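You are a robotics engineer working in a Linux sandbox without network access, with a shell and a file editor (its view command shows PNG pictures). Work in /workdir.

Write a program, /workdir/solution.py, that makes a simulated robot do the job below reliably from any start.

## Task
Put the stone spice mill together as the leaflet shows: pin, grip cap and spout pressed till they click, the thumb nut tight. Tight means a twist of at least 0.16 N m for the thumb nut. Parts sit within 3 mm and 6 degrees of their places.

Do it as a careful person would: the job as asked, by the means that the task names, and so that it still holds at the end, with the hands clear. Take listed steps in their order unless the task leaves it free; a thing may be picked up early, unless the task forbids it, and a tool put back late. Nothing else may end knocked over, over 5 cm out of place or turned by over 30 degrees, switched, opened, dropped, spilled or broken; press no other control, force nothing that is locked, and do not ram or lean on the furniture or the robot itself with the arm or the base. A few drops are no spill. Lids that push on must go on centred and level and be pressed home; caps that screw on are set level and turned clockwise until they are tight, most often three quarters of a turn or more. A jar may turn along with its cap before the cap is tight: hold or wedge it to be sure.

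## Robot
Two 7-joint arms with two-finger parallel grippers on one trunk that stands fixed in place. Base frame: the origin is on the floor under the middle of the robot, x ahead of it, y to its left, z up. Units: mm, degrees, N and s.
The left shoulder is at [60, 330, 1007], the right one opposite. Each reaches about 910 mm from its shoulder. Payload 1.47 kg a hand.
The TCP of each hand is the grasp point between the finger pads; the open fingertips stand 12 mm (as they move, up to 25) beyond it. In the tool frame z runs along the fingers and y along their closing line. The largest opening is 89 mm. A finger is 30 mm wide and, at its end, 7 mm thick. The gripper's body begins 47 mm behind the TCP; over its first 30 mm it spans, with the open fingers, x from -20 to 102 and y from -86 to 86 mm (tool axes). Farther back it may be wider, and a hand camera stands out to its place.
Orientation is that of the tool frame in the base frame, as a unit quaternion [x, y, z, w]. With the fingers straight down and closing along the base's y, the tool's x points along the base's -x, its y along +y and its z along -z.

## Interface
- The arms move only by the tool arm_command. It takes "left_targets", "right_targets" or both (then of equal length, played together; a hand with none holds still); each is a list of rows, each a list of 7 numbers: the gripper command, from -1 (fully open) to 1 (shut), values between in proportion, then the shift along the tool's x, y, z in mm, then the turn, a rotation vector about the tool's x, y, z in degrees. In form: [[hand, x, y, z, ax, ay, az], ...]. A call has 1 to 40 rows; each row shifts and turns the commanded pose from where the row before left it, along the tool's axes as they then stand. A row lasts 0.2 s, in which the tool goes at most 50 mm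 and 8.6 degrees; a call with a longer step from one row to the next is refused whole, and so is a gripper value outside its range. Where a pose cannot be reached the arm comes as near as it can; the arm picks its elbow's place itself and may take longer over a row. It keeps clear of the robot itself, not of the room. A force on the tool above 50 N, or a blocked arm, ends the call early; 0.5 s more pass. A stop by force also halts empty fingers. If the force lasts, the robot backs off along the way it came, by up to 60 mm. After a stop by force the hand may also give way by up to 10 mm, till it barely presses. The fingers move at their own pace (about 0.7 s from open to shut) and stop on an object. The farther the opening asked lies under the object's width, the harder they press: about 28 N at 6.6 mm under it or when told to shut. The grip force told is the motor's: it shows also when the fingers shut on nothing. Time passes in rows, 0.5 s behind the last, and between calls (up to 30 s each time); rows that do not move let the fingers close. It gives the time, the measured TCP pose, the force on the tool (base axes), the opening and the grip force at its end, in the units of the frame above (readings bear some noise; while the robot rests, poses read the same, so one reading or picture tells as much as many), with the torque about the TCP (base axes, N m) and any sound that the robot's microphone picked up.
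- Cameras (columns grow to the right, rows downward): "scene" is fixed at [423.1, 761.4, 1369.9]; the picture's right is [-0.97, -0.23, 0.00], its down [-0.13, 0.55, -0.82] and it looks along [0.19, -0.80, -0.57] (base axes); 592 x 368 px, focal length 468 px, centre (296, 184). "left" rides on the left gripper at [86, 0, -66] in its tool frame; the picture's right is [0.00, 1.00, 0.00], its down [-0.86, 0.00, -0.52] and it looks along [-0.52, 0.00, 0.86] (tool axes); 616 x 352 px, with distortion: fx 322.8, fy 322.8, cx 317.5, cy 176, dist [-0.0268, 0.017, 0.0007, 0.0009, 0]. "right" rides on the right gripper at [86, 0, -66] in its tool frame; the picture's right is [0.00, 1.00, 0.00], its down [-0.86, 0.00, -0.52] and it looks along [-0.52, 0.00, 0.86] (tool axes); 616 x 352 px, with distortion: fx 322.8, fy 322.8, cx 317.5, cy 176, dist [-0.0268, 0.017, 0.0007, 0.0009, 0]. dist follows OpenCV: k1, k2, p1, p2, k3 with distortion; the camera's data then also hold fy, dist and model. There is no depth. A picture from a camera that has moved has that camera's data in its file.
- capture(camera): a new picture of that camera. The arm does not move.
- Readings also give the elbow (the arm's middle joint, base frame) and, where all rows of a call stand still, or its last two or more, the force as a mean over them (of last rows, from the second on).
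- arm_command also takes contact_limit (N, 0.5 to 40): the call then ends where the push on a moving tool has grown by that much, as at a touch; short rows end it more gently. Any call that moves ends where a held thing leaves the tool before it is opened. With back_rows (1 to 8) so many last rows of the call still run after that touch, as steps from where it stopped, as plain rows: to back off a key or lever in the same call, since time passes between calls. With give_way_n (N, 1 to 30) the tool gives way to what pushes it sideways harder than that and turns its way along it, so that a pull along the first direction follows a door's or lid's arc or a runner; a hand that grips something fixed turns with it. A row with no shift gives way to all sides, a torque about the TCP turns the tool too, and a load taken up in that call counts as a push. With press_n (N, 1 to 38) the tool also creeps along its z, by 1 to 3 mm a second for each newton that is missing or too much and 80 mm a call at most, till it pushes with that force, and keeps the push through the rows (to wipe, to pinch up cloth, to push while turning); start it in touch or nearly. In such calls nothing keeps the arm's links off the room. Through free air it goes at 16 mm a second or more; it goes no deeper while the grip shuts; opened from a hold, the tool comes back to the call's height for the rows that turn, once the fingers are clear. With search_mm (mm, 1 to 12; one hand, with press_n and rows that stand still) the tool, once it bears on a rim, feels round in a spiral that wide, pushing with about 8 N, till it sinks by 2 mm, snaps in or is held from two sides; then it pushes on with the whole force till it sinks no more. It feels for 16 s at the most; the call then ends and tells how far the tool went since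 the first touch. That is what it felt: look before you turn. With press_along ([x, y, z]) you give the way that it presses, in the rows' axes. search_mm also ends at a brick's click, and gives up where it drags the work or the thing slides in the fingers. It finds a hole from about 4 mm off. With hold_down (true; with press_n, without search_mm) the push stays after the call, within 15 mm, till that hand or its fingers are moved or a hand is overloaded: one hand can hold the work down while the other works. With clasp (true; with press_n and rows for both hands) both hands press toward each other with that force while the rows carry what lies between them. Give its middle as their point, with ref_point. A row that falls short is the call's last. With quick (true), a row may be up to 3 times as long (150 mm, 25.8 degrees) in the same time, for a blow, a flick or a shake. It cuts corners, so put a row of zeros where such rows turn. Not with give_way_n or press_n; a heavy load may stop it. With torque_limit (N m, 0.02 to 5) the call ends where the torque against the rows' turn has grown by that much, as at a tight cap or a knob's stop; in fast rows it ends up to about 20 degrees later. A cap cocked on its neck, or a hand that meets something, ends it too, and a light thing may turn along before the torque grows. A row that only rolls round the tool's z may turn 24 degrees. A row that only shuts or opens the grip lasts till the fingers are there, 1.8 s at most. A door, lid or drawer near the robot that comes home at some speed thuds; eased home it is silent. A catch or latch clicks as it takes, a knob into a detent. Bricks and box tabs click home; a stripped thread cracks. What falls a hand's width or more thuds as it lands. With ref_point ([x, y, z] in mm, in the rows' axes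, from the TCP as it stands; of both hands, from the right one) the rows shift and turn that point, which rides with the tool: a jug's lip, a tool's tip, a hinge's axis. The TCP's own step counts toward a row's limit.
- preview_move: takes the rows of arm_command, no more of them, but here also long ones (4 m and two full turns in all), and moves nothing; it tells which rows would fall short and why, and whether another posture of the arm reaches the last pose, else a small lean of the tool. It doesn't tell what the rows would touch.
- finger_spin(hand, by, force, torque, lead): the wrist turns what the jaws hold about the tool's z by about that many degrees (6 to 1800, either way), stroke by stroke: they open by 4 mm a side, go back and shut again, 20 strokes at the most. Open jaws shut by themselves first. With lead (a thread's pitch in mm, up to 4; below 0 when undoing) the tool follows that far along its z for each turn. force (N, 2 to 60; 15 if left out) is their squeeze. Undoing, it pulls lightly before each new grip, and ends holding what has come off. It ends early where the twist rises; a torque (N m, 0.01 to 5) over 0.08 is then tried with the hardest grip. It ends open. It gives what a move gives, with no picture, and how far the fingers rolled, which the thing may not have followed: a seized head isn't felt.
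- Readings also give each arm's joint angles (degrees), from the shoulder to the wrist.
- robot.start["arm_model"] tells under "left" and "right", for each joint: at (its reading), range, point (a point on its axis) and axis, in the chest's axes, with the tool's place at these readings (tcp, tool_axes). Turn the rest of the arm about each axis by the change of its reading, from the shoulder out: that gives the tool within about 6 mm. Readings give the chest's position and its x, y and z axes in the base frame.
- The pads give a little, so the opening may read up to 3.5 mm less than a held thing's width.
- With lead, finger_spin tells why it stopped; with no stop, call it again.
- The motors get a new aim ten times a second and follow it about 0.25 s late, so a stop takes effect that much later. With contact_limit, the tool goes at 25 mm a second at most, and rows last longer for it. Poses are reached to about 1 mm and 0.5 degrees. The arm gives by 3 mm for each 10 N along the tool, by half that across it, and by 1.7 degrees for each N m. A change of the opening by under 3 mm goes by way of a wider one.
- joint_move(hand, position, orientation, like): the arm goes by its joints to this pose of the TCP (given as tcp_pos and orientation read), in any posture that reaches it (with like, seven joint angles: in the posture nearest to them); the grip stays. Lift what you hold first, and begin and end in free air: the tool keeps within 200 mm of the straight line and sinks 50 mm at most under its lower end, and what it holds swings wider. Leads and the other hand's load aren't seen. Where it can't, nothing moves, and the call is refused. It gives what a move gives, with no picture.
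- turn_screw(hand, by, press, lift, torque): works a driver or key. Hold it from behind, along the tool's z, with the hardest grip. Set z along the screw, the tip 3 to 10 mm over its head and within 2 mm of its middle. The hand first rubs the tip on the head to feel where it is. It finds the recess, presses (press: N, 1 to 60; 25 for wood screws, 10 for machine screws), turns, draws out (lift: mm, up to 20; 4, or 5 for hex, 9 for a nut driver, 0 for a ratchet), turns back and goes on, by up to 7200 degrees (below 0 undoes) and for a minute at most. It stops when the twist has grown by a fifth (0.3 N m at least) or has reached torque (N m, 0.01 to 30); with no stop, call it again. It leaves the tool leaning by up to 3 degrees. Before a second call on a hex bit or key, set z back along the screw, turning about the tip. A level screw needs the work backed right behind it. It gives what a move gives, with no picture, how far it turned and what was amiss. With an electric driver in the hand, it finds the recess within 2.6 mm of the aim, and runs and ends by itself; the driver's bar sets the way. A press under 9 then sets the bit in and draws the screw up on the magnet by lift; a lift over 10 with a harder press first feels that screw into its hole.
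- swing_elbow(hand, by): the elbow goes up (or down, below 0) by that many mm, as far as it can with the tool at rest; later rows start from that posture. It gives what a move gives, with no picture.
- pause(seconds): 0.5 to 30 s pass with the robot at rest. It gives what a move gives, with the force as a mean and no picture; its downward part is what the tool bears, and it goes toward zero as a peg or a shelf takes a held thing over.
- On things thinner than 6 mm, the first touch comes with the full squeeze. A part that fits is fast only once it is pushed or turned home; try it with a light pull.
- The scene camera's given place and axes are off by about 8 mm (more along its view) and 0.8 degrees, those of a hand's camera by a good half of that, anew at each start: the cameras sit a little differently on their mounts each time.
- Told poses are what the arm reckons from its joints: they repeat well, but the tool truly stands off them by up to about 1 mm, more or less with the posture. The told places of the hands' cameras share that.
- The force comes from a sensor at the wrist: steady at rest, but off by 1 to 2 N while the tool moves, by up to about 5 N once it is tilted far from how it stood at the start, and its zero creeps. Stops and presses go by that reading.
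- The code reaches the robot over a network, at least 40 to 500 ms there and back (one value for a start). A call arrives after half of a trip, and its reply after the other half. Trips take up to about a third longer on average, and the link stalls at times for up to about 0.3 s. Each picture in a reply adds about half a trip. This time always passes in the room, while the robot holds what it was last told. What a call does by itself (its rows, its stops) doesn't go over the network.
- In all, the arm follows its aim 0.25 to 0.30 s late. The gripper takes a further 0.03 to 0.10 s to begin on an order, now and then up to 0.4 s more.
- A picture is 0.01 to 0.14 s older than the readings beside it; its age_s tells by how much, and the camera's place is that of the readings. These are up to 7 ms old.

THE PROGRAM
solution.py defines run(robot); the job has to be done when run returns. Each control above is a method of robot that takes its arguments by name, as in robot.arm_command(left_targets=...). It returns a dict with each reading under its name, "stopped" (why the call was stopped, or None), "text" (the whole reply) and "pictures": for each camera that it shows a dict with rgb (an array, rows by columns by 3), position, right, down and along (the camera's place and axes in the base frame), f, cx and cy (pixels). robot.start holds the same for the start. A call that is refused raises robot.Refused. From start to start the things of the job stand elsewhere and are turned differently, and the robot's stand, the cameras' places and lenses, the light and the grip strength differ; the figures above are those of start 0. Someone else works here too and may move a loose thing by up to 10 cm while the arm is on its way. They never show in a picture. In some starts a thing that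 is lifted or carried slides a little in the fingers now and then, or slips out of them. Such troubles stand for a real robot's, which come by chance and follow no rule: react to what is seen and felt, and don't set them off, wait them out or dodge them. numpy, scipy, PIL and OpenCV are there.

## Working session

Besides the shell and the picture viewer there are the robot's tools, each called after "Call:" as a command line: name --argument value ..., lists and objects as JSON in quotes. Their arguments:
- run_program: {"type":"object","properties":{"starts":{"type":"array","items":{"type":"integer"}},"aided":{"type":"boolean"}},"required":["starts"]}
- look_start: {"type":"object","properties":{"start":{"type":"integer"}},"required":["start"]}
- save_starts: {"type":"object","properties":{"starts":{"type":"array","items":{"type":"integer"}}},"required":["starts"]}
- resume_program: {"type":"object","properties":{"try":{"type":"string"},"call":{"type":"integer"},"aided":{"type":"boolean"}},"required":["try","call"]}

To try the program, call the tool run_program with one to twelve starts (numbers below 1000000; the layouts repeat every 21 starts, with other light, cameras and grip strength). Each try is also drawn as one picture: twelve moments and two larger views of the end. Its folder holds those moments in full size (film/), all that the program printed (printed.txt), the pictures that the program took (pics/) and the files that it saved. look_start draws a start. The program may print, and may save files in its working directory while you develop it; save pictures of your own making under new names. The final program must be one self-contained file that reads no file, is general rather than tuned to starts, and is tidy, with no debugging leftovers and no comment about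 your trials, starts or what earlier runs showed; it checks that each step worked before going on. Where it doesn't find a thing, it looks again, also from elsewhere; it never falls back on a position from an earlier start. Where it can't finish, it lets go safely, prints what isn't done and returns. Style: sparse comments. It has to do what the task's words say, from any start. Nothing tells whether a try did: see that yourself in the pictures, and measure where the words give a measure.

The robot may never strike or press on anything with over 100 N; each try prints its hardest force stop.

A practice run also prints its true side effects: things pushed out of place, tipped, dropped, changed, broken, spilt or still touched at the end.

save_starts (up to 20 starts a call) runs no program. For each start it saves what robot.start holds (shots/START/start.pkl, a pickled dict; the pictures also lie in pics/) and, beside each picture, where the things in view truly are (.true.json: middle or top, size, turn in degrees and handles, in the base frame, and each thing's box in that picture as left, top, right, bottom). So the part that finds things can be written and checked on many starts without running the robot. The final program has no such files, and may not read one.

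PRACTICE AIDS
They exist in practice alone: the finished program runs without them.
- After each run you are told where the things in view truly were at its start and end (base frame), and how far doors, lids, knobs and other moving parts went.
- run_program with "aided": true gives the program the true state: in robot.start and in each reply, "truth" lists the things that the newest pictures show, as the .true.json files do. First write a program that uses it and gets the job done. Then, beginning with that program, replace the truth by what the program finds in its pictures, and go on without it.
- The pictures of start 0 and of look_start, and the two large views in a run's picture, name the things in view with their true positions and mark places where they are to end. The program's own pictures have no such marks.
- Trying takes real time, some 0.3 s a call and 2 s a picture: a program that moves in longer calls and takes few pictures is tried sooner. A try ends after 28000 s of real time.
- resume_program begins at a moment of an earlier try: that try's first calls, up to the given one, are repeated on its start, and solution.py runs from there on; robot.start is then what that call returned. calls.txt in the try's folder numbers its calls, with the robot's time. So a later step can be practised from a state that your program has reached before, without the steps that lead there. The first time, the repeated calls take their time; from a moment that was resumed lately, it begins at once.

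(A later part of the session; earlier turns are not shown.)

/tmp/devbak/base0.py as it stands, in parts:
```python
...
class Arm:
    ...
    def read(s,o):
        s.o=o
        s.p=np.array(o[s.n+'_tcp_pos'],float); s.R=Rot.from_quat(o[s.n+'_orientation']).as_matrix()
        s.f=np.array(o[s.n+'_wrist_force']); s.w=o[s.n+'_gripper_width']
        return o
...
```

```bash
cd /workdir/dev; cat 20_sight.py
```

```text
class Shape:
    """A solid of turned profiles (x, y, [(r, z), ...]) and boxes, less the cuts."""

    def __init__(self, *pieces, cuts=(), step=1.5):
        self.pieces = [(piece, self.raster(piece, -1), True) for piece in pieces]
        self.pieces += [(piece, self.raster(piece, 1), False) for piece in cuts]
        points, tangents, bodies, self.walls = [], [], [], []
        for piece, _, solid in self.pieces:
            if len(piece) == 3:
                x, y, profile = piece
                for r, z in profile:
                    a = np.linspace(0, 2 * np.pi, int(np.clip(2 * np.pi * r / step, 16, 140)) if r else 0, endpoint=False)
                    points.append(np.c_[x + r * np.cos(a), y + r * np.sin(a), np.full(len(a), z)])
                    tangents.append(np.c_[-np.sin(a), np.cos(a), 0 * a])
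                bodies.append(np.vstack(points[-len(profile):]))
                self.walls += [(x, y, *a, *b) for a, b in zip(profile, profile[1:])
                               if solid and a[0] and b[1] - a[1] > max(2.5, 2 * abs(b[0] - a[0]))]
                continue
            corners = np.array(list(product(*zip(piece[0::2], piece[1::2]))), float)
            bodies.append(np.vstack([stations(a, b, 20) for a, b in combinations(corners, 2)] + [corners]))
            for a, b in combinations(corners, 2):
                if np.count_nonzero(a != b) == 1:
                    along = stations(a, b, step)
                    points.append(along)
                    tangents.append(np.tile(unit(b - a), (len(along), 1)))
        points, tangents = np.vstack(points), np.vstack(tangents)
        around = np.array(list(product((-1, 1), repeat=3))) * 0.75
        filled = self.inside(points[:, None] + around).sum(1)
        crease = (filled > 0) & (filled < 8) & (filled != 4) | (filled == 0) & self.inside(points[:, None] + 2 * around).any(1)
        self.points, self.tangents, self.step = points[crease], tangents[crease], step
        self.low, self.high = self.points.min(0), self.points.max(0)
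        self.middle = (self.low + self.high) / 2
        self.bodies = [body for body, (_, _, solid) in zip(bodies, self.pieces) if solid]

    @staticmethod
    def raster(piece, grow):
        if len(piece) != 3:
            return np.reshape(piece, (3, 2)) + 0.2 * grow * np.array([-1, 1])
        outline = np.round((np.array(piece[2]) + [0, 5]) * 8).astype(np.int32)
        grid = cv2.fillPoly(np.zeros(outline.max(0)[::-1] + 8, np.uint8), [outline], 1)
        return (cv2.dilate if grow > 0 else cv2.erode)(grid, np.ones((5, 5), np.uint8)) > 0

    def inside(self, points):
        x, y, z = np.moveaxis(points, -1, 0)
        result = np.zeros(x.shape, bool)
        for piece, grid, solid in self.pieces:
            if len(piece) == 3:
                r = np.minimum(np.hypot(x - piece[0], y - piece[1]) * 8 + 0.5, grid.shape[1] - 1)
                hit = grid[np.clip(z * 8 + 40.5, 0, len(grid) - 1).astype(int), r.astype(int)]
            else:
                hit = ((points > grid[:, 0]) & (points < grid[:, 1])).all(-1)
            result = result | hit if solid else result & ~hit
        return result

    def hides(self, points, eye):
        rays = unit(eye - points) + 1e-9
        bounds = (np.array([self.low, self.high])[:, None] - points) / rays
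        enter, leave = np.maximum(bounds.min(0).max(1), 0.7), bounds.max(0).min(1)
        hidden = leave > enter
        if hidden.any():
            enter, leave = enter[hidden], leave[hidden]
            count = int(np.clip((leave - enter).max() / 1.2, 4, 90))
            t = enter[:, None] + (leave - enter)[:, None] * np.linspace(0, 1, count) ** 1.3
            hidden[hidden] = self.inside(points[hidden, None] + t[..., None] * rays[hidden, None]).any(1)
        return hidden

    def edges(self, eye):
        """The creases and outlines that show from the eye: points and their directions."""
        points, tangents = [self.points], [self.tangents]
        for x, y, r0, z0, r1, z1 in self.walls:
            away = np.hypot(eye[0] - x, eye[1] - y)
            radius = r0 + (r1 - r0) * (eye[2] - z0) / (z1 - z0)
            if away > 1.2 * abs(radius):
                for side in (1, -1):
                    a = np.arctan2(eye[1] - y, eye[0] - x) + side * np.arccos(radius / away)
                    ends = np.array([[x + r * np.cos(a), y + r * np.sin(a), z] for r, z in ((r0, z0), (r1, z1))])
                    points.append(stations(*ends, self.step))
                    tangents.append(np.tile(unit(ends[1] - ends[0]), (len(points[-1]), 1)))
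        points, tangents = np.vstack(points), np.vstack(tangents)
        shown = ~self.hides(points, eye)
        return points[shown], tangents[shown]


def stations(a, b, step):
    count = int(np.clip(np.linalg.norm(b - a) / step, 2, 50))
    return a + (b - a) * (np.arange(count)[:, None] + 0.5) / count


def tube(inner, outer, top, foot=0, x=0, y=0):
    return x, y, [(inner, foot), (outer, foot), (outer, top), (inner, top)]


@lru_cache(maxsize=None)
def finger_shape(width):
    boxes = [(x0, x1, y0, y1, z0, z1) for x0, x1, y0, y1, z0, z1, *_ in hand_boxes(width)[:4]]
    boxes = [(x0 - 1, x1 + 1, *sorted((side * (y0 - 0.8), side * (y1 + 1.5))), z0, z1 + 0.5)
             for x0, x1, y0, y1, z0, z1 in boxes for side in (1, -1)]
    return Shape(*boxes, step=10)


class View:
    """A picture of a hand's camera, with the pose that the hand had."""

    def __init__(self, picture, hand):
        self.hand, self.tool, self.width = hand, hand.tool, hand.width
        self.screens = [(finger_shape(round(self.width)), self.tool)]
        self.focal = np.array([picture["f"], picture.get("fy", picture["f"])], float)
        self.centre = np.array([picture["cx"], picture["cy"]], float)
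        self.dist = np.array(picture.get("dist", np.zeros(5)), float)
        self.rgb = np.ascontiguousarray(picture["rgb"][..., :3], np.float32)
        self.size, self.tones, self.last_taken = np.array(self.rgb.shape[1::-1]), {}, (None, None)

    @property
    def eye(self):
        return self.tool @ self.hand.mount

    def bend(self, flat):
        k1, k2, p1, p2, k3 = self.dist
        x, y = flat[..., 0], flat[..., 1]
        rr = np.minimum(x * x + y * y, 3)
        gain = 1 + rr * (k1 + rr * (k2 + rr * k3)) + 2 * p1 * y + 2 * p2 * x
        return np.stack([x * gain + p2 * rr, y * gain + p1 * rr], -1)

    def project(self, points, eye=None):
        seen = (eye or self.eye).inverse @ points
        return self.bend(seen[..., :2] / np.maximum(seen[..., 2:], 1)) * self.focal + self.centre

    def ground(self, pixels, z):
        """Where the rays of these pixels meet a level plane."""
        flat = target = (np.asarray(pixels, float) - self.centre) / self.focal
        for _ in range(4):
            flat = flat + target - self.bend(flat)
        eye = self.eye
        rays = np.concatenate([flat, np.ones_like(flat[..., :1])], -1) @ eye.R.T
        return eye.p + rays * (z - eye.p[2]) / np.minimum(rays[..., 2:], -0.05)

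    def within(self, pixels, margin=3):
        return ((pixels > margin) & (pixels < self.size - 1 - margin)).all(-1)

    def sample(self, image, pixels):
        flat = pixels.astype(np.float32).reshape(len(pixels), -1, 2)
        values = cv2.remap(image, flat, None, cv2.INTER_LINEAR, borderMode=cv2.BORDER_REPLICATE)
        return values.reshape(pixels.shape[:-1] + image.shape[2:])

    def clear(self, points, screens=()):
        shown = self.within(self.project(points))
        for shape, at in [*self.screens, *screens]:
            back = at.inverse
            shown[shown] = ~shape.hides(back @ points[shown], back @ self.eye.p)
        return shown

    def trace(self, at, points, tangents):
        """Pixels of edge points, and the unit normals of the edges there."""
        pixels = self.project(at @ points)
        along = unit(self.project(at @ (points + 0.3 * tangents)) - pixels + 1e-9)
        return pixels, along[:, ::-1] * [1, -1]

    def outline(self, shape, at, screens=()):
        points, tangents = shape.edges(at.inverse @ self.eye.p)
        steep = np.abs(np.sum(tangents * unit(at.inverse @ self.eye.p - points), 1))
        shown = self.clear(at @ points, screens) & (steep < 0.97)
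        return points[shown], tangents[shown]

    def snap(self, pixels, normals, reach):
        """The nearest strong colour step across each edge point, and how clear it is (0 to 1)."""
        offsets = np.arange(-reach - 1.5, reach + 1.6, 0.5)
        across = pixels[:, None] + offsets[:, None] * normals[:, None]
        beside = normals[:, None, ::-1] * [1, -1]
        colours = sum(self.sample(self.rgb, across + k * beside) for k in (-1.2, 0, 1.2)) / 3
        step = np.linalg.norm(colours[:, 4:] - colours[:, :-4], axis=-1)
        offsets, mid = offsets[3:-3], step[:, 1:-1]
        peaks = (mid >= step[:, :-2]) & (mid > step[:, 2:])
        best = (peaks * mid * np.exp(-(offsets / (reach + 0.5)) ** 2)).argmax(1)
        rows = np.arange(len(best))
        a, b, c = (step[rows, best + k] for k in range(3))
        found = offsets[best] + 0.25 * np.clip((a - c) / np.minimum(a - 2 * b + c, -1e-6), -1, 1)
        contrast = b / (colours[rows, best + 3].mean(-1) + 25)
        return pixels + found[:, None] * normals, peaks[rows, best] * np.clip(contrast / 0.3 - 0.2, 0, 1)

    @cached_property
    def grain(self):
        """Per pixel, how sharp an edge is there, as a vector at twice its normal's angle."""
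        soft = np.log(cv2.GaussianBlur(self.rgb, (0, 0), 0.7) + 25)
        gx, gy = (cv2.Sobel(soft, cv2.CV_32F, *d, scale=1 / 8) for d in ((1, 0), (0, 1)))
        xx, yy, xy = (gx * gx).sum(-1), (gy * gy).sum(-1), (gx * gy).sum(-1)
        level = 0.4 * (xx + yy) + cv2.GaussianBlur(xx + yy, (0, 0), 2) + 0.035 ** 2
        return np.dstack([xx - yy, 2 * xy]) / level[..., None]

    def slide(self, pixels, normals, reach):
        """How well the edges lie on the picture's for each shift up to the reach, in pixels."""
        span, total = 2 * reach + 1, np.zeros((2 * reach + 1,) * 2, np.float32)
        corners = np.round(pixels).astype(int) - reach
        low = corners.min(0)
        along, across = np.moveaxis(window(self.grain, low, corners.max(0) + span), -1, 0).copy()
        for (u, v), (x, y) in zip(corners - low, normals.tolist()):
            total += (x * x - y * y) * along[v:v + span, u:u + span] + 2 * x * y * across[v:v + span, u:u + span]
        return total / len(pixels)

    def tone(self, name):
        """Per pixel, how much the colour is that of the named thing (0 to 1)."""
        low, high, dull, vivid = key = TONES[name]
        if key not in self.tones:
            red, green = np.moveaxis(self.tint - self.hand.table_tint, -1, 0)
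            hue, chroma = np.degrees(np.arctan2(green, red)), np.hypot(red, green)
            fit = np.minimum(np.minimum(hue - low, high - hue) / 5, np.minimum(chroma - dull, vivid - chroma) / 0.06)
            glint = (key == BRASS) * (self.rgb.min(-1) > 190) * (red + green > 0.12)
            self.tones[key] = (np.clip(np.maximum(fit + 0.5, glint), 0, 1) * ~self.fingers).astype(np.float32)
        return self.tones[key]

    @cached_property
    def tint(self):
        return -np.diff(np.log(cv2.GaussianBlur(self.rgb, (0, 0), 0.8) + 8), axis=-1)

    @cached_property
    def fingers(self):
        boxes = [np.array(list(product(*zip(b[0:6:2], b[1:6:2])))) for b in hand_boxes(self.width)[:4]]
        return self.cover([self.tool @ (box * [1, side, 1]) for box in boxes for side in (1, -1)], 2)

    def ignore_load(self):
        """From here on the held part counts as a piece of the fingers."""
        shape, at = SHAPES[self.hand.part], self.tool @ self.hand.hold
        self.screens.append((shape, at))
        self.fingers = self.fingers | self.cover([at @ body for body in shape.bodies])

    def taken(self, screens):
        """The pixels that these placed shapes take up."""
        key = tuple(screens)
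        if self.last_taken[0] != key:
            self.last_taken = key, self.cover([at @ body for shape, at in screens for body in shape.bodies])
        return self.last_taken[1]

    def cover(self, bodies, grow=0):
        """The pixels that these convex bodies, each a set of points, take up."""
        mask, back = np.zeros(self.size[::-1], np.uint8), self.eye.inverse
        for points in bodies:
            points = points[(back @ points)[:, 2] > 15]
            if len(points) > 2:
                cv2.fillConvexPoly(mask, cv2.convexHull(np.round(8 * self.project(points)).astype(np.int32)), 1, shift=3)
        return swell(mask, grow)


def window(image, low, high):
    """A part of an image, filled with zeros beyond its border."""
    part = np.zeros((*(high - low)[::-1], *image.shape[2:]), np.float32)
    a, b = np.maximum(low, 0), np.minimum(high, image.shape[1::-1])
    if (b > a).all():
        part[a[1] - low[1]:b[1] - low[1], a[0] - low[0]:b[0] - low[0]] = image[a[1]:b[1], a[0]:b[0]]
    return part


def swell(mask, by):
    disc = cv2.getStructuringElement(cv2.MORPH_ELLIPSE, (2 * abs(by) + 1,) * 2)
    return (cv2.dilate if by > 0 else cv2.erode)(mask.astype(np.uint8), disc) > 0


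def moved(at, change, pivot=None):
    pivot = pivot or Frame(at.p)
    return pivot @ Frame(change[:3], turn(change[3:])) @ pivot.inverse @ at


def solve(residuals, spreads):
    """The change that best explains the residuals (pixels); spreads tell how far each value may stray."""
    spreads = np.array(spreads, float)
    free, change = np.flatnonzero(spreads), np.zeros(len(spreads))
    base, weights = residuals(change)
    slopes = np.stack([(residuals(0.01 * np.eye(len(change))[k])[0] - base) / 0.01 for k in free], 1)
    for scale in (2, 1, 0.6, 0.5):
        trust = weights / (1 + ((base + slopes @ change[free]) / scale) ** 2) ** 2 / 2
        normal = slopes.T @ (slopes * trust[:, None]) + np.diag(spreads[free] ** -2)
        change[free] = -np.linalg.solve(normal, slopes.T @ (base * trust))
    return change
```

```bash
cd /workdir/dev; sed -n 1,255p 24_scene.py
```

```text
def matches(views, name, at, reach, screens):
    """For each view: the thing's visible edge points, their normals, where the picture has them, and how clearly."""
    found = []
    for view in views:
        points, tangents = view.outline(SHAPES[name], at, screens)
        if len(points) > 5:
            pixels, normals = view.trace(at, points, tangents)
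            found.append((view, points, normals, *view.snap(pixels, normals, reach)))
    return found


def misfit(found, at, mount=None):
    errors = [np.sum((view.project(at @ points, mount and view.tool @ mount) - pixels) * normals, 1)
              for view, points, normals, pixels, _ in found]
    return np.concatenate(errors), np.concatenate([clear * np.where(points[:, 2] == 0, 0.35, 1) for _, points, _, _, clear in found])


def refine(views, name, at, spreads, screens=(), pivot=None):
    for reach in (3, 2, 1.5):
        found = matches(views, name, at, reach, screens)
        if found:
            at = moved(at, solve(lambda change: misfit(found, moved(at, change, pivot)), spreads), pivot)
    return at


def judge(views, name, at, screens=(), wary=False):
    """How surely the pictures show the thing there (0 to 1), and the share of it that they can show.

    Where it is wary, the thing has to show in two views, and to stand out from the things that are known.
    """
    total = weight = best = 0
    for view, points, normals, pixels, clear in matches(views, name, at, 2, screens):
        error = np.sum((view.project(at @ points) - pixels) * normals, 1)
        edges = np.mean(np.minimum(2 * clear, 1) * np.exp(-(error / 1.1) ** 2)) / CRISPNESS.get(name, 1)
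        share = min(1, len(points) / min(300, len(SHAPES[name].edges(at.inverse @ view.eye.p)[0])))
        body = view.cover([at @ b for b in SHAPES[name].bodies])
        free = ~view.taken(screens)
        inner, outer = swell(body, -1) & ~view.fingers, swell(body, 5) & ~swell(body, 2) & ~view.fingers & (free | wary)
        novel = (inner & free).sum() / (inner.sum() + 1)
        if novel > 0.3:
            inner &= free
        tone = view.tone(name)
        colour = min(1, tone[inner].sum() / (inner.sum() + 1) / FILLS.get(name, 0.7)) * (1 - tone[outer].sum() / (outer.sum() + 5))
        total += share ** 2 * edges * colour * (1 - 0.3 * wary * (1 - novel))
        weight, best = weight + share ** 2, max(best, share)
    return total / max(weight + 0.05, wary * min(len(views), 2)), best


def scan(view, name, at, reach, screens=(), tone=None):
    """The best fit of the thing shifted level by up to the reach in pixels: its score and its frame."""
    shape = SHAPES[name]
    points, tangents = view.outline(shape, at, screens) if tone is None else shape.edges(at.inverse @ view.eye.p)
    if len(points) < 8:
        return 0, at
    every = len(points) // 90 + 1
    score = view.slide(*view.trace(at, points[::every], tangents[::every]), reach)
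    if tone is not None:
        bodies = [view.project(at @ body) for body in shape.bodies]
        low, high = np.floor(np.vstack(bodies).min(0)).astype(int) - 6, np.ceil(np.vstack(bodies).max(0)).astype(int) + 7
        if (high - low).max() > 700:
            return 0, at
        mask = np.zeros((high - low)[::-1], np.uint8)
        for body in bodies:
            cv2.fillConvexPoly(mask, cv2.convexHull(np.round(body - low).astype(np.int32)), 1)
        area = window(tone, low - reach, high + reach)
        inner, outer = (cv2.matchTemplate(area, (m / m.sum()).astype(np.float32), cv2.TM_CCORR)
                        for m in (mask, swell(mask, 5) & ~swell(mask, 2)))
        score = (np.maximum(score, 0) + 0.1) * np.minimum(1, inner / FILLS.get(name, 0.7)) * (1 - outer)
    shift = np.array(np.unravel_index(score.argmax(), score.shape))[::-1] - reach
    middle = np.mean(at @ points, 0)
    return score.max(), at + (view.ground(view.project(middle) + shift, middle[2]) - middle)


def apron(view, at):
    """Whether the picture shows the mill's plate (1) or the table (-1) where the plate reaches out under the spout."""
    pixels = view.project(at @ APRON)
    return np.mean((view.sample(view.tone("plate"), pixels) - view.sample(view.tone("table"), pixels)) * view.within(pixels))


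def twist(views, name, at, screens):
    """The thing turned about its axis to fit what tells its ends apart."""
    def score(frame):
        total = 0
        for view in views:
            points, tangents = view.outline(SHAPES[name], frame, screens)
            telling = points[:, 2] > (30 if name == "stone" else 0)
            if telling.any():
                total += (view.slide(*view.trace(frame, points[telling], tangents[telling]), 1).max() - 0.15) * telling.sum()
        return total

    if name == "stone":
        at, _ = max((fit_stone(view, at, 3, 90, screens) for view in views), key=itemgetter(1))
    return max((at, at @ Frame(R=spin(180))), key=score)


def settle(views, name, at, screens):
    """Fits of a thing that leans on something, near a rough one, each with how sure it is."""
    shape, fits = SHAPES[name], []
    view = max(views, key=lambda view: judge([view], name, at, screens, True)[0])
    tips = [np.eye(3)] + [turn(tilt * spin(a)[0]) for tilt in (16, 32, 48) for a in range(0, 360, 30)]
    turns = [tip @ at.R @ turn(side) for tip in tips for side in ((0, 0, 0), UPSIDE_DOWN)[:2 - (name in FLIPPABLE)]]
    rough = [scan(view, name, Frame(at @ shape.middle - R @ shape.middle, R), 12, tone=view.tone(name)) for R in turns]
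    for _, guess in sorted(rough, key=lambda fit: -fit[0])[:8]:
        outlines = [(other, other.outline(shape, guess, screens)) for other in views if other is not view]
        ray = unit(view.eye.p - guess @ shape.middle)
        guess = max((guess + far * ray for far in range(-24, 25, 2)), key=lambda frame: sum(
            other.slide(*other.trace(frame, points[::3], tangents[::3]), 1).max() for other, (points, tangents) in outlines if len(points)))
        guess = refine(views, name, guess, [3] * 6, screens, Frame(guess @ shape.middle))
        fits.append((judge(views, name, guess, screens, True)[0], guess))
    return fits


def thread_end(views, at):
    """A lying pin, shifted and turned end for end so that its shank is smooth and its thread mottled."""
    heights, roughness = np.arange(-30, 106.5), 0
    for view in views:
        points = at @ [[0, 0, z] for z in heights] + np.arange(-2.5, 2.6)[:, None, None] * unit(np.cross(at.R[:, 2], UP))
        shade = np.log(view.sample(view.rgb, view.project(points)) + 25)
        steps = np.linalg.norm(np.gradient(shade, axis=1), axis=-1).mean(0)
        roughness = roughness + np.minimum(steps, 0.2) * view.clear(points[2])
    fits = []
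    for profile, end in ((roughness, at), (roughness[::-1], at @ Frame([0, 0, 76], turn(UPSIDE_DOWN)))):
        for shift in range(-20, 21):
            part = profile[shift + 28:]
            score = part[1:4].mean() + part[63:66].mean() + 2 * part[66:78].mean() - 4 * part[6:61].mean()
            fits.append((score, end @ Frame([0, 0, shift])))
    return max(fits, key=first)[1]


def plumb(view, name, at, heights, screens):
    """The thing moved up or down to where it fits the picture best, and how sure that is."""
    _, height = max((scan(view, name, at + h * UP, 1, screens)[0] - abs(h) / 300, h) for h in heights)
    found = refine([view], name, at + height * UP, [0.1, 0.1, 2, 0, 0, name in KEYED], screens)
    return found, judge([view], name, found, screens)[0]


def fit_stone(view, at, within, swing, screens):
    """The stone's frame from the dark keyhole in its speckled top, and how sure that is."""
    points, normals = keyhole()
    screens = [*screens, (SHAPES["stone"], at)]
    shown = view.clear(at @ (points + 2 * normals + 1.1 * UP), screens) & view.clear(at @ (points - 2 * normals + 3 * UP), screens)
    if shown.sum() < 20:
        return at, 0
    points, normals, shade = points[shown], normals[shown], np.log(view.rgb.sum(-1) + 40)
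    best, spans = np.zeros(3), np.array([within, within, swing])
    for step, gap in ((1.5, 1.8), (0.6, 1), (0.25, 0.7), (0.1, 0.6)):
        steps = step * np.array([1, 1, 2])
        grid = best + steps * list(product(*(range(-n, n + 1) for n in np.ceil(spans / steps).astype(int))))
        turns, shifts = np.array([spin(-angle) for angle in grid[:, 2]]), (grid * LEVEL)[:, None]
        soft = cv2.GaussianBlur(shade, (0, 0), 0.6 * gap * view.focal[0] / np.linalg.norm(view.eye.p - at.p))
        outer, inner = (view.sample(soft, view.project(at @ ((points + side * normals) @ turns + shifts))) for side in (gap, -gap))
        score = np.clip(outer - inner, -0.5, 0.5).mean(1)
        best, spans = grid[score.argmax()], 1.2 * steps
    return at @ Frame(best * LEVEL, spin(best[2])), 1.6 * score.max()


def seeds_of(mask, cell):
    """Pixels spread over a mask, one for each of its patches that is about a cell wide."""
    v, u = np.nonzero(swell(swell(mask, -1), 1))
    pixels, seeds = np.c_[u, v].astype(float), []
    while len(pixels):
        middle = pixels[0]
        for _ in range(2):
            middle = pixels[np.abs(pixels - middle).max(1) <= cell].mean(0)
        near = np.abs(pixels - middle).max(1) <= cell
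        if near.sum() > 12:
            seeds.append(middle)
        near[0] = True
        pixels = pixels[~near]
    return seeds


def postures(name, fallen):
    """The ways in which a part can come to rest, each with the turns in which it looks different."""
    upright = [spin(yaw) for yaw in range(0, 1 if name == "stone" else KEYED.get(name, 1), 10)]
    return [upright] + [[spin(yaw) @ turn(tip) for yaw in range(0, period, 12)] for tip, period in FALLS.get(name, ()) if fallen]


def posed(name, R, middle, floor):
    shape = SHAPES[name]
    return Frame([*(middle - R @ shape.middle)[:2], floor - (shape.points @ R[2]).min() * (R[2, 2] < 0.999)], R)


def height_of(name, at):
    return np.ptp((at @ SHAPES[name].points)[:, 2])


def distinct(name, fits):
    """The surest fit for each place, the surest first."""
    kept, middle = [], SHAPES[name].middle
    for sure, at in sorted(fits, key=lambda fit: -fit[0]):
        if all(np.linalg.norm((at @ middle - other @ middle)[:2]) > 20 for _, other in kept):
            kept.append((sure, at))
    return kept


class Scene(World):
    """Finds the things in the pictures of the hands' cameras."""

    def screens(self, *skip):
        return [(SHAPES[name], at) for name, at in self.things.items() if name not in skip]

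    def spreads(self, name, at, height=0):
        return [3, 3, height, 0, 0, 3 if name in KEYED or at.tilt > 6 else 0]

    def track(self, view, name, at, within=8, swing=0, height=0):
        """The thing's frame as the picture shows it near the expected one, and how sure that is."""
        screens = self.screens(name)
        if name == "stone":
            return fit_stone(view, at, within, swing, screens)
        reach = int(within * view.focal[0] / np.linalg.norm(at @ SHAPES[name].middle - view.eye.p)) + 1
        tries = [moved(at, [0, 0, 0, 0, 0, angle]) for angle in np.arange(-swing, swing + 1, 3)]
        _, found = max((scan(view, name, guess, reach, screens) for guess in tries), key=first)
        found = refine([view], name, found, self.spreads(name, at, height), screens)
        return found, judge([view], name, found, screens)[0]

    def support(self, name, place_at):
        """The highest top under a thing, and whose it is; place_at gives the thing's place at a height."""
        return max(((solid[6], other) for other in self.things if other not in (name, "leaflet") for solid in self.solids_of(other)
                    if outside(place_at(solid[6])[None], solid)[0] < 0), default=(self.table_z, None))

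    def candidates(self, views, name, ways, screens, floor=None, near=None, wary=False):
        """Places where the thing may be, the surest first: free on a floor, or else on top of other things."""
        shape, rough = SHAPES[name], []
        size = np.linalg.norm(shape.high - shape.low) / 2
        for view in views:
            tone = view.tone(name) * ~swell(view.taken(screens), 1) if floor else view.tone(name)
            cell = int(np.clip(0.8 * size * view.focal[0] / (view.eye.p[2] - self.table_z), 14, 70))
            for seed in seeds_of(tone > 0.5, cell):
                level = floor or self.support(name, lambda z: view.ground(seed, z + shape.middle[2]))[0]
                middle = view.ground(seed, level + shape.middle[2])
                if near is not None and np.linalg.norm((middle - near)[:2]) > size + 50:
                    continue
                if np.linalg.norm(middle - view.eye.p) < (750 if floor else 450) and (self.corners is None or self.inset(middle) > -15):
                    tries = [max((scan(view, name, posed(name, R, middle, level), cell + 4, tone=tone) for R in turns), key=first)
                             for turns in ways]
                    rough += [max(tries, key=first)] if near is None else tries
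        fits = []
        for score, at in sorted(rough, key=lambda fit: -fit[0])[:10 if floor and near is None else 25]:
            if score > 0.08 and not any(np.linalg.norm(at.p - other.p) < 3 and np.allclose(at.R, other.R, atol=0.15) for _, other in fits):
                at = refine(views, name, at, self.spreads(name, at), screens)
                fits.append((judge(views, name, at, screens, wary)[0], at))
        return sorted(fits, key=lambda fit: -fit[0])

    def overlaps(self, name, at):
        """Whether a thing in that frame would be partly inside another, or inside the table."""
        shape = SHAPES[name]
        points = at @ (shape.middle + 0.7 * (shape.points - shape.middle))
        sunk = (at @ shape.points)[:, 2].min() < self.table_z - 4
        return sunk or not self.near_seat(name, at, 6) and any(
            other.inside(place.inverse @ points).mean() > 0.06 for other, place in self.screens(name))

    def near_seat(self, name, at, within):
```

```bash
cd /workdir/dev; sed -n 292,400p 24_scene.py; sed -n 1,236p 40_plan.py
```

```text
    def find(self, views, name, least=0.28):
        for sure, at in self.locate(views, name)[:1]:
            LOG("find", name, round(sure, 2), at.p.round(1), POSE(name, at))
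            if sure > least:
                self.note(views, name, at)

    def find_mill(self, views):
        """The mill's frame and how sure that is; until the table is known, at any height."""
        known, best, screens = "base" in self.things, (0, None), self.screens("base", *self.riders("base"))
        for rise, view in product([0] if known else [0, -15, 15, -30, 30, -45, 45, -60, 60], views):
            for _, at in self.candidates([view], "tray", postures("tray", False), screens, self.table_z + rise)[:1]:
                at = refine([view], "tray", at, [3, 3, 0 if known else 8, 0, 0, 0], screens)
                turned = [scan(view, "base", Frame(at.p, spin(yaw)), 2) for yaw in range(0, 360, 3)]
                _, at = max(turned, key=lambda fit: fit[0] + 0.3 * np.mean([apron(other, fit[1]) for other in views])
                            + 0.08 * (known and abs(wrap(fit[1].yaw - self.things["base"].yaw)) < 8))
                at = refine(views, "base", at, [2, 2, 0 if known else 3, 0, 0, 2], screens)
                best = max(best, (judge(views, "base", at, screens)[0], at), key=first)
            if best[0] > 0.45:
                break
        return best

    def find_table(self, views):
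        """The table's corners: the rectangle round all that has its colour and hangs together with the mill."""
        centre, offsets = self.things["base"].p, np.arange(-700, 701, 4.0)
        grid = np.stack(np.meshgrid(centre[0] + offsets, centre[1] + offsets, self.table_z), -1)[:, :, 0]
        votes = np.zeros(grid.shape[:2])
        for view in views:
            pixels = view.project(grid)
            votes += view.sample(view.tone("table"), pixels) * view.within(pixels)
        near = np.linalg.norm(grid - centre, axis=-1) < 170
        _, labels = cv2.connectedComponents((swell(swell(votes > 0.7, -2), 2) | near).astype(np.uint8))
        mine = (labels == labels[near][0]) & (votes > 0.7)
        self.corners = cv2.boxPoints(cv2.minAreaRect(grid[mine][:, :2].astype(np.float32))).astype(float)

    def find_leaflet(self, views):
        """The leaflet leans at a far edge of the table: its frame, from where its paper meets the table's colour."""
        rim = np.array([(x, 0, 0, 0, -1, 0) for x in range(-200, 201, 20)]
                       + [(210 * side, y, 0, side, 0, 0) for y in range(10, 160, 20) for side in (1, -1)], float)
        offsets = np.array(list(product(range(-150, 151, 6), range(-330, -60, 6), [1.5])))
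        best = -np.inf, None
        for middle, back, _ in self.sides():
            if back @ unit(self.corners.mean(0)) < 0.4:
                continue
            for angle in (-4, 0, 4):
                edge = Frame([*middle, self.table_z], spin(np.degrees(np.arctan2(back[1], back[0])) - 90 + angle))
                places, R, score = edge @ offsets, edge.R @ turn([60, 0, 0]), 0
                for view, side in product(views, (1, -1)):
                    pixels = view.project(places[:, None] + (rim[:, :3] + 5 * side * rim[:, 3:]) @ R.T)
                    score = score + side * (view.sample(view.tone("table"), pixels) * view.within(pixels)).sum(1)
                best = max(best, (score.max(), Frame(places[score.argmax()], R)), key=first)
        return best[0] / len(rim), refine(views, "leaflet", best[1], [3, 3, 0, 0, 0, 1], self.screens())


def finger_edges(view):
    lines = FINGER_LINES if view.width > 20 else FINGER_LINES[:3]
    points = np.vstack([stations(np.array(a), np.array(b), 1.2) for a, b in lines]) + [0, view.width / 2, fingertip(view.width)]
    tangents = np.vstack([np.tile(unit(np.subtract(b, a)), (len(stations(np.array(a), np.array(b), 1.2)), 1)) for a, b in lines])
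    points, tangents = (np.vstack([half, half * [1, -1, 1]]) for half in (points, tangents))
    pixels, normals = view.trace(view.tool, points, tangents)
    shown = view.within(pixels)
    return points[shown], pixels[shown], normals[shown]


def calibrate(hand, finger_views, mill_views=(), mill=None):
    """Fits the camera's mount to the fingers' outlines, and also to the mill once that is found."""
    if mill is None:
        fits = []
        for depth in np.arange(-27, 27.1, 1.5):
            hand.mount = MOUNT @ Frame([0, 0, depth])
            score = sum(view.slide(*finger_edges(view)[1:], 45) for view in finger_views)
            fits.append((score.max(), depth, *np.unravel_index(score.argmax(), score.shape)))
        _, depth, row, column = max(fits)
        scale = ((MOUNT.inverse @ [8, 0, 15])[2] - depth) / finger_views[0].focal[0]
        hand.mount = MOUNT @ Frame([(45 - column) * scale, (45 - row) * scale, depth])
    for reach in (5, 3, 2, 2) if mill is None else (4, 3, 2, 2):
        found = matches(mill_views, "base", mill, reach, ())
        fingers = [(view, points, normals, *view.snap(pixels, normals, reach))
                   for view in finger_views for points, pixels, normals in [finger_edges(view)]]

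        def residuals(change):
            mount = hand.mount @ Frame(change[:3], turn(change[3:6]))
            parts = [misfit([match], match[0].tool, mount) for match in fingers]
            if found:
                errors, weights = misfit(found, moved(mill, change[6:]), mount)
                parts.append((errors, 0.3 * weights))
            return [np.concatenate(column) for column in zip(*parts)]

        change = solve(residuals, [9, 9, 9, 0.3, 0.3, 0.3] + ([3, 3, 3, 0, 0, 2] if found else [0] * 6))
        hand.mount = hand.mount @ Frame(change[:3], turn(change[3:6]))
        mill = mill and moved(mill, change[6:])
    return mill


def table_tint(views, table_z):
    """The table's colour in this camera: the bluest that covers much of the ground ahead."""
    grid = np.stack(np.meshgrid(np.arange(400, 950, 6.0), np.arange(-350, 350, 6.0), table_z), -1).reshape(-1, 3)
    tints = []
    for view in views:
        pixels = view.project(grid)
        u, v = pixels[view.within(pixels)].astype(int).T
        tints.append(view.tint[v, u][view.rgb[v, u, 1] > 60])
    tints = np.vstack(tints)
    warmth = tints.sum(1)
    return np.median(tints[warmth < np.percentile(warmth, 4) + 0.16], 0)


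Grasp = namedtuple("Grasp", "cost hand width opening point shallow tool key")
Landing = namedtuple("Landing", "cost place")
Move = namedtuple("Move", "cost name grasp stop slide", defaults=(np.inf, None, None, None, False))
DROPS = {"steel": (0, 4, 8, 12), "leather": (0, 4, 8, 12, 18)}
STEADY = {"pin": 4, "grip": 12, "bar": 20, "nut": 25, "stone": 25, "cap": 32, "spacer": 32}
ROOM_TO_GRASP, ROOM_TO_RELEASE = 14, 9

# Where to take hold of the heavy things to slide them: the stone by its peg, the mill by its tray's rim.
HANDLES = {
    "stone": [(8, (0, -45, 38), ANY, 0)],
    "base": [(4, spin(a) @ [84, 0, 0] + 91 * UP, (a + 90, a + 270), 0) for a in range(45, 316, 15)],
}


def dragged(name, at, handle, shift):
    """The frames that a thing goes through as it is drawn along; the stone swings about its peg."""
    way = [at]
    for _ in range(8):
        point = way[-1] @ handle
        swing = np.degrees(np.cross(unit((point - way[-1].p) * LEVEL), shift / 8)[2] / 86) * (name == "stone")
        way.append(moved(way[-1], [*shift / 8, 0, 0, swing], Frame(point)))
    return way[::2]


def leaning(lean):
    return ((lean - 14) / 12) ** 2


def holds_of(name, at):
    """Ways to hold a part as it stands or lies."""
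    if at.tilt < 6 or name == "stone":
        return HOLDS[name]
    shape = SHAPES[name]
    size = shape.high - shape.low
    if name in KEYED:
        lines = zip(at.R.T, size, [True] * 3)
    elif 20 < at.tilt < 160:
        lines = [(np.cross(UP, at.R[:, 2]), size[0], False), (at.R[:, 2], size[2], True)]
    else:
        lines = [(spin(a)[0], size[0], False) for a in range(0, 180, 20)]
    holds = []
    for (line, width, flat), depth in product(lines, (12, 6, 3.3, 1.2, -3)):
        if abs(line[2]) < 0.4 and width < 70 and (flat or depth > 0):
            across = np.degrees(np.arctan2(line[1], line[0])) - at.yaw + 90
            holds.append((width, at.inverse @ (at @ shape.middle - depth * UP), (across, across + 180), 12 / max(depth, 0.6)))
    return holds


class Planner:
    """Chooses the hand and its poses so that a part is taken and set down within reach and clear of all else."""

    def __init__(self, scene, hands):
        self.scene, self.hands, self.fine = scene, hands, False

    def headings(self):
        return range(0, 360, 5 if self.fine else 15)

    def rise(self, name, at):
        """How far a part has to be raised there to be in free air."""
        seat = name in SEATS and self.scene.seat(name)
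        seated = seat and np.linalg.norm((seat.p - at.p) * [1, 1, 0.1]) < 8
        return 22 + (SEATS[name][2] + 12 * (name == "stone") if seated else 15 * (name == "pin"))

    def obstacles(self, name, at):
        """What the fingers have to stay clear of as they take hold of a thing."""
        solids = self.scene.solids([name] * (at.tilt > 6))
        return solids[solids[:, 5] >= 0] if name == "base" else solids

    def grasps(self, name, at, holds=None):
        fallen, rise, solids, found = at.tilt > 6, self.rise(name, at), self.obstacles(name, at), []
        room = ROOM_TO_RELEASE if self.fine or name == "base" else ROOM_TO_GRASP
        lowest = (at @ SHAPES[name].points)[:, 2].min()
        leans = range(-28 * fallen, 22 if name == "base" else 50, 3 if self.fine else 7)
        for hand, (index, (width, point, headings, penalty)), lean in product(self.hands, enumerate(holds or holds_of(name, at)), leans):
            shallow = 0 < (at @ point)[2] - lowest < 2.2
            for heading in headings or self.headings():
                tool = grasp_at(at @ point, width, at.yaw + heading, lean, shallow)
                cost = hand.strain(tool, solids, width + room, rise) + penalty + leaning(lean)
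                if cost < np.inf:
                    found.append(Grasp(cost, hand, width, width + room, point, shallow, tool, (hand.name, index, lean, heading * (name in KEYED))))
        return sorted(found, key=first)

    def landing(self, name, hand, hold, width, goal):
        """The best frame in which the hand lets go of the part at its goal."""
        solids, rise, best = self.scene.solids([name]), self.rise(name, goal), Landing(np.inf, None)
        yaws = [0] if goal.tilt > 0.5 else range(0, 360, KEYED[name]) if name in KEYED else self.headings()
        for drop in DROPS.get(name, (0,)):
            if drop / 2 > best.cost:
                break
            places = [Frame(goal.p + drop * UP, goal.R @ spin(yaw)) for yaw in yaws]
            costs = [hand.strain(at @ hold.inverse, solids, width + ROOM_TO_RELEASE, rise - drop) + drop / 2 for at in places]
            best = min(best, *map(Landing, costs, places), key=first)
        return best

    def transfer(self, name, stop=None, grasps=None):
        """The best direct way to take a part to a stop, or else to its seat."""
        at, best, known = self.scene.things[name], Move(), {}
        for grasp in self.grasps(name, at) if grasps is None else grasps:
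            if grasp.cost >= best.cost:
                break
            if grasp.key not in known:
                known[grasp.key] = self.landing(name, grasp.hand, grasp.tool.inverse @ at, grasp.width, stop or self.scene.seat(name)).cost
            best = min(best, Move(grasp.cost + known[grasp.key], name, grasp, stop), key=first)
        return best

    def free_spots(self, name, near, shun=()):
        """Places on the table with room round the part, the roomiest and nearest first."""
        scene, (_, _, length, width, radius, _) = self.scene, SOLIDS[name][0]
        radius += np.hypot(length, width)
        grid, room = scene.room((*scene.solids([name]), *shun))
        room = np.minimum(room, scene.inset(grid) + max(5, radius - 30)) - radius
        far = np.min([np.linalg.norm((grid - hand.shoulder)[:, :2], axis=1) for hand in self.hands], 0)
        cost = np.linalg.norm(grid - near, axis=1) / 25 + np.maximum(0, far - 620) / 4 - np.minimum(room, 55)
        usable = (room > 12) & (far > 380)
        return spread(grid[usable], cost[usable], 70)

    def supposing(self, name, at, then, without=()):
        """What a plan would give if the thing stood in that frame, and some others were gone."""
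        before = self.scene.things
        self.scene.things = {other: place for other, place in before.items() if other not in without}
        self.scene.put(name, at)
        result = then()
        self.scene.things = before
        return result

    def relay(self, name):
        """The cheapest way by a stop on the table."""
        at, best = self.scene.things[name], Move()
        grasps = self.grasps(name, at)
        for spot in self.free_spots(name, (at.p + self.scene.seat(name).p) / 2)[:7 if grasps else 0]:
            for yaw in range(0, KEYED.get(name, 1), 30):
                move = self.transfer(name, Frame(spot, spin(yaw)), grasps)
                if move.cost + 8 < best.cost:
                    onward = self.supposing(name, move.stop, lambda: self.transfer(name).cost)
                    best = min(best, move._replace(cost=move.cost + 8 + min(onward, 150)), key=first)
            if best.cost < 35:
                break
        return best

    def righting(self, name):
        """The move that turns a fallen part upright, or nearly so, or at least sets it down ready for that."""
        scene, at, best = self.scene, self.scene.things[name], Move()
        solids, spots = scene.solids([name]), self.free_spots(name, at.p)[:4]
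        for grasp, lean in product(self.grasps(name, at), range(-42, 57, 7)):
            hand, hold = grasp.hand, grasp.tool.inverse @ at
            tilt = Frame(R=attitude(0, lean) @ hold.R).tilt
            tilt = min(tilt, 180 - tilt) if name in FLIPPABLE else tilt
            gain = tilt / 2 if tilt < STEADY.get(name, 45) else 25 + abs(tilt - 88) / 2 if tilt < 103 and at.tilt > 120 else 90
            cost = grasp.cost + gain + leaning(lean) / 3
            if cost >= best.cost or gain == 90 and abs(tilt - at.tilt) > 4:
                continue
            for (rank, spot), bearing in product(enumerate(spots), range(-120, 121, 30)):
                stop = posed(name, attitude(hand.radial(spot) + bearing, lean) @ hold.R, spot, scene.table_z)
                outward = (tilt > 60) * (1 + stop.R[:, 2] @ spin(hand.radial(spot))[:, 0])
                strain = hand.strain(stop @ hold.inverse, solids, grasp.width + ROOM_TO_RELEASE, 30)
                best = min(best, Move(cost + strain + rank + 8 * outward, name, grasp, stop), key=first)
        return best

    def access(self, name):
        """What it costs to get at a part and on with it."""
        at = self.scene.things[name]
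        grasps = self.grasps(name, at)
        taking = min(map(first, grasps), default=np.inf)
        return min(self.transfer(name, None, grasps).cost, taking + 40) if at.tilt < 6 else taking

    def movable(self, name):
        """The other parts that stand free on the table."""
        return [other for other, at in self.scene.things.items()
                if other in SEATS and other != name and at.tilt < 6 and not self.scene.carriers.get(other)]

    def aside(self, other, name, shun=()):
        """The best move of one part to a spot that is well away from another, and clear of the shunned solids."""
        at, keep_free = self.scene.things[other], (*self.scene.things[name].p[:2], 0, 0, 0, 75, 0)
        grasps = self.grasps(other, at)
        spots = self.free_spots(other, at.p, [keep_free, *shun])[:3 if grasps else 0]
        return min((self.transfer(other, Frame(spot, at.R), grasps) for spot in spots), key=first, default=Move())

    def clearing(self, name):
        """The move that takes a loose part out of this one's way."""
        things, now, best = self.scene.things, self.access(name), Move()
        for other in self.movable(name):
            if np.linalg.norm(things[other].p - things[name].p) < 130 and (move := self.aside(other, name)).cost < best.cost:
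                onward = self.supposing(other, move.stop, lambda: self.access(name))
                if onward < now - 10:
                    best = min(best, move._replace(cost=move.cost + onward + 15), key=first)
        return best

    def in_way(self, thing, way):
        """The things that the stone or the mill would meet as it slides through these frames."""
        scene, balls = self.scene, part_balls(thing)
        rim = balls[balls[:, 2] > 0] * [1, 1, 0, 0] + [0, 0, 3, 0]
        others = {other: np.array(scene.solids_of(other)) for other in scene.things if other not in (thing, *scene.riders(thing))}
        gaps = {other: [scene.gap(carried(at, rim), solids) for at in way] for other, solids in others.items()}
        return [other for other, (now, *later) in gaps.items() if min(later) < min(now, 4) - 0.5]

    def sliding(self, thing, name, distances):
        """The slide of the stone or the mill that best brings a part within reach, or the move that makes way for it."""
        scene, at, now, best = self.scene, self.scene.things[thing], self.access(name), Move()
        grasps = self.grasps(thing, at, HANDLES[thing])[:40]
        for distance, direction in product(distances, range(0, 360, 15 if thing == name else 30)):
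            way = dragged(thing, at, HANDLES[thing][0][1], distance * spin(direction)[:, 0])
            stop, blockers = way[-1], self.in_way(thing, way)
            if scene.inset(stop.p) < 50 or not set(blockers) <= set(self.movable(name)):
                continue
            others = scene.solids([thing, *scene.riders(thing), *blockers])
            for grasp in grasps:
                pull = unit((stop @ grasp.point - at @ grasp.point) * LEVEL) @ unit((at @ grasp.point - at.p) * LEVEL)
                cost = (grasp.cost + grasp.hand.strain(stop @ at.inverse @ grasp.tool, others, grasp.opening, 70)
                        + distance / 10 + 8 * (1 - pull) + 12 * len(blockers) + 20)
                if cost < best.cost:
                    onward = self.supposing(thing, stop, lambda: self.access(name), blockers)
                    if onward < now - 10 and cost + onward < best.cost:
                        swept = [solid for frame in way for solid in self.supposing(thing, frame, lambda: scene.solids_of(thing))]
                        move = self.aside(blockers[0], name, swept) if blockers else Move(0, thing, grasp, stop, True)
                        best = move._replace(cost=cost + onward) if move.grasp else best
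                    break
        return best

    def choose(self, name):
        """The next move for a part; the roundabout ones are tried only while nothing easy has turned up."""
        plain = [(self.righting, 80)] if self.scene.things[name].tilt > 6 else [(self.transfer, 25), (self.relay, 45)]
        options = [(plan, fine, enough) for plan, enough in plain for fine in (False, True)]
        options += [(self.clearing, False, 60), (lambda name: self.sliding("base", name, (40, 85)), False, 80)]
        if name == "stone":
            options.insert(-2, (lambda name: self.sliding(name, name, (40, 80, 130, 180)), False, 70))
        best = Move()
        for plan, self.fine, enough in options:
            best = min(best, plan(name), key=first)
            if best.cost < enough:
                break
        self.fine = True
        LOG("plan", name, round(best.cost, 1), best.name, best.grasp and (best.grasp.key, round(best.grasp.hand.bearing(best.grasp.tool))), best.stop and (best.stop.p.round(), round(best.stop.tilt)), best.slide)
        return best
```

```bash
cd /workdir/dev; for f in [0-9][0-9]_*.py; do grep -nvE '^\s*(LOG|TRACE|NOTE|SAVE)\(' $f | awk -v f=$f '{l=$0; sub(/^[0-9]+:/,"",l); if (length(l)>130) print f":"$0}'; done; cat > unused.py <<'E'
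import ast,sys,collections
t=ast.parse(open(sys.argv[1]).read())
loads=collections.Counter()
for n in ast.walk(t):
    if isinstance(n,ast.Name) and isinstance(n.ctx,ast.Load): loads[n.id]+=1
    if isinstance(n,ast.Attribute) and isinstance(n.ctx,ast.Load): loads[n.attr]+=1
for n in ast.walk(t):
    if isinstance(n,(ast.FunctionDef,ast.ClassDef)) and not loads[n.name] and not n.name.startswith('__'): print('unused def',n.name)
    if isinstance(n,ast.Attribute) and isinstance(n.ctx,ast.Store) and not loads[n.attr]: print('unused attr',n.attr)
    if isinstance(n,(ast.Import,ast.ImportFrom)):
        for a in n.names:
            if not loads[a.asname or a.name]: print('unused import',a.name)
    if isinstance(n,ast.FunctionDef):
        st={m.id for m in ast.walk(n) if isinstance(m,ast.Name) and isinstance(m.ctx,ast.Store)}|{a.arg for a in n.args.args}
        ld={m.id for m in ast.walk(n) if isinstance(m,ast.Name) and isinstance(m.ctx,ast.Load)}
        if st-ld-{'_'}: print('unused local',n.name,st-ld-{'_'})
for n in t.body:
    if isinstance(n,ast.Assign):
        for m in ast.walk(n):
            if isinstance(m,ast.Name) and isinstance(m.ctx,ast.Store) and not loads[m.id]: print('unused global',m.id)
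E
python3 unused.py /tmp/final.py
```

```text
10_geom.py:22:    "base": [(35, 0, 125, 90, 0, 17.5), (0, 0, 0, 0, 86, 82), (0, 0, 0, 0, -84.2, 100), (0, 0, 0, 0, 62, 104), (118, 0, 0, 0, 31, 22.5)],
10_geom.py:172:        ring = r * np.c_[np.cos(a), np.sin(a)] if r else np.vstack([corners, *map(stations, corners, np.roll(corners, 1, 0), [10] * 4)])
22_shapes.py:37:FILLS = {"tray": 0.35, "base": 0.3, "leaflet": 0.5, "pin": 0.4, "spacer": 0.5, "steel": 0.45, "leather": 0.6, "cup": 0.45, "sieve": 0.5}
24_scene.py:17:    return np.concatenate(errors), np.concatenate([clear * np.where(points[:, 2] == 0, 0.35, 1) for _, points, _, _, clear in found])
24_scene.py:45:        colour = min(1, tone[inner].sum() / (inner.sum() + 1) / FILLS.get(name, 0.7)) * (1 - tone[outer].sum() / (outer.sum() + 5))
24_scene.py:109:            other.slide(*other.trace(frame, points[::3], tangents[::3]), 1).max() for other, (points, tangents) in outlines if len(points)))
24_scene.py:143:    shown = view.clear(at @ (points + 2 * normals + 1.1 * UP), screens) & view.clear(at @ (points - 2 * normals + 3 * UP), screens)
24_scene.py:153:        outer, inner = (view.sample(soft, view.project(at @ ((points + side * normals) @ turns + shifts))) for side in (gap, -gap))
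24_scene.py:221:        return max(((solid[6], other) for other in self.things if other not in (name, "leaflet") for solid in self.solids_of(other)
24_scene.py:236:                if np.linalg.norm(middle - view.eye.p) < (750 if floor else 450) and (self.corners is None or self.inset(middle) > -15):
24_scene.py:242:            if score > 0.08 and not any(np.linalg.norm(at.p - other.p) < 3 and np.allclose(at.R, other.R, atol=0.15) for _, other in fits):
24_scene.py:270:                sure, lined = judge(views, name, at, screens)[0], np.median([scan(other, name, at, 1, screens)[0] for other in views])
24_scene.py:276:            fits += [(sure - 0.06, at) for _, rough in distinct(name, fits)[:3] for sure, at in settle(views, name, rough, screens)]
30_hand.py:21:            np.array(reply[f"{self.name}_{key}"], float) for key in ("tcp_pos", "orientation", "wrist_force", "torque", "joint angles"))
40_plan.py:76:        for hand, (index, (width, point, headings, penalty)), lean in product(self.hands, enumerate(holds or holds_of(name, at)), leans):
40_plan.py:82:                    found.append(Grasp(cost, hand, width, width + room, point, shallow, tool, (hand.name, index, lean, heading * (name in KEYED))))
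40_plan.py:104:                known[grasp.key] = self.landing(name, grasp.hand, grasp.tool.inverse @ at, grasp.width, stop or self.scene.seat(name)).cost
40_plan.py:244:                best = min(best, (strains[a:b + 1].max() + lean / 10 + 500 / (b - a), hand, lean, headings[a], headings[b]), key=first)
50_job.py:251:        if name in (*FAINT, "leather") or abs(found.p[2] - held.p[2]) < 2.5 or sure < max(0.35, judge([view], name, held)[0] + 0.12):
50_job.py:408:        cost, hand, tool = min(((hand.strain(tool + (name == "spout") * 17 * UP, solids, 0, 30) + lean / 3, hand, tool) for hand, tool, lean in poses), key=first)
unused def run
unused local sample {'self'}
unused local spreads {'self'}
unused local overlook {'self'}
unused local has_slid {'self'}
unused local leave {'found'}
unused attr torque
```

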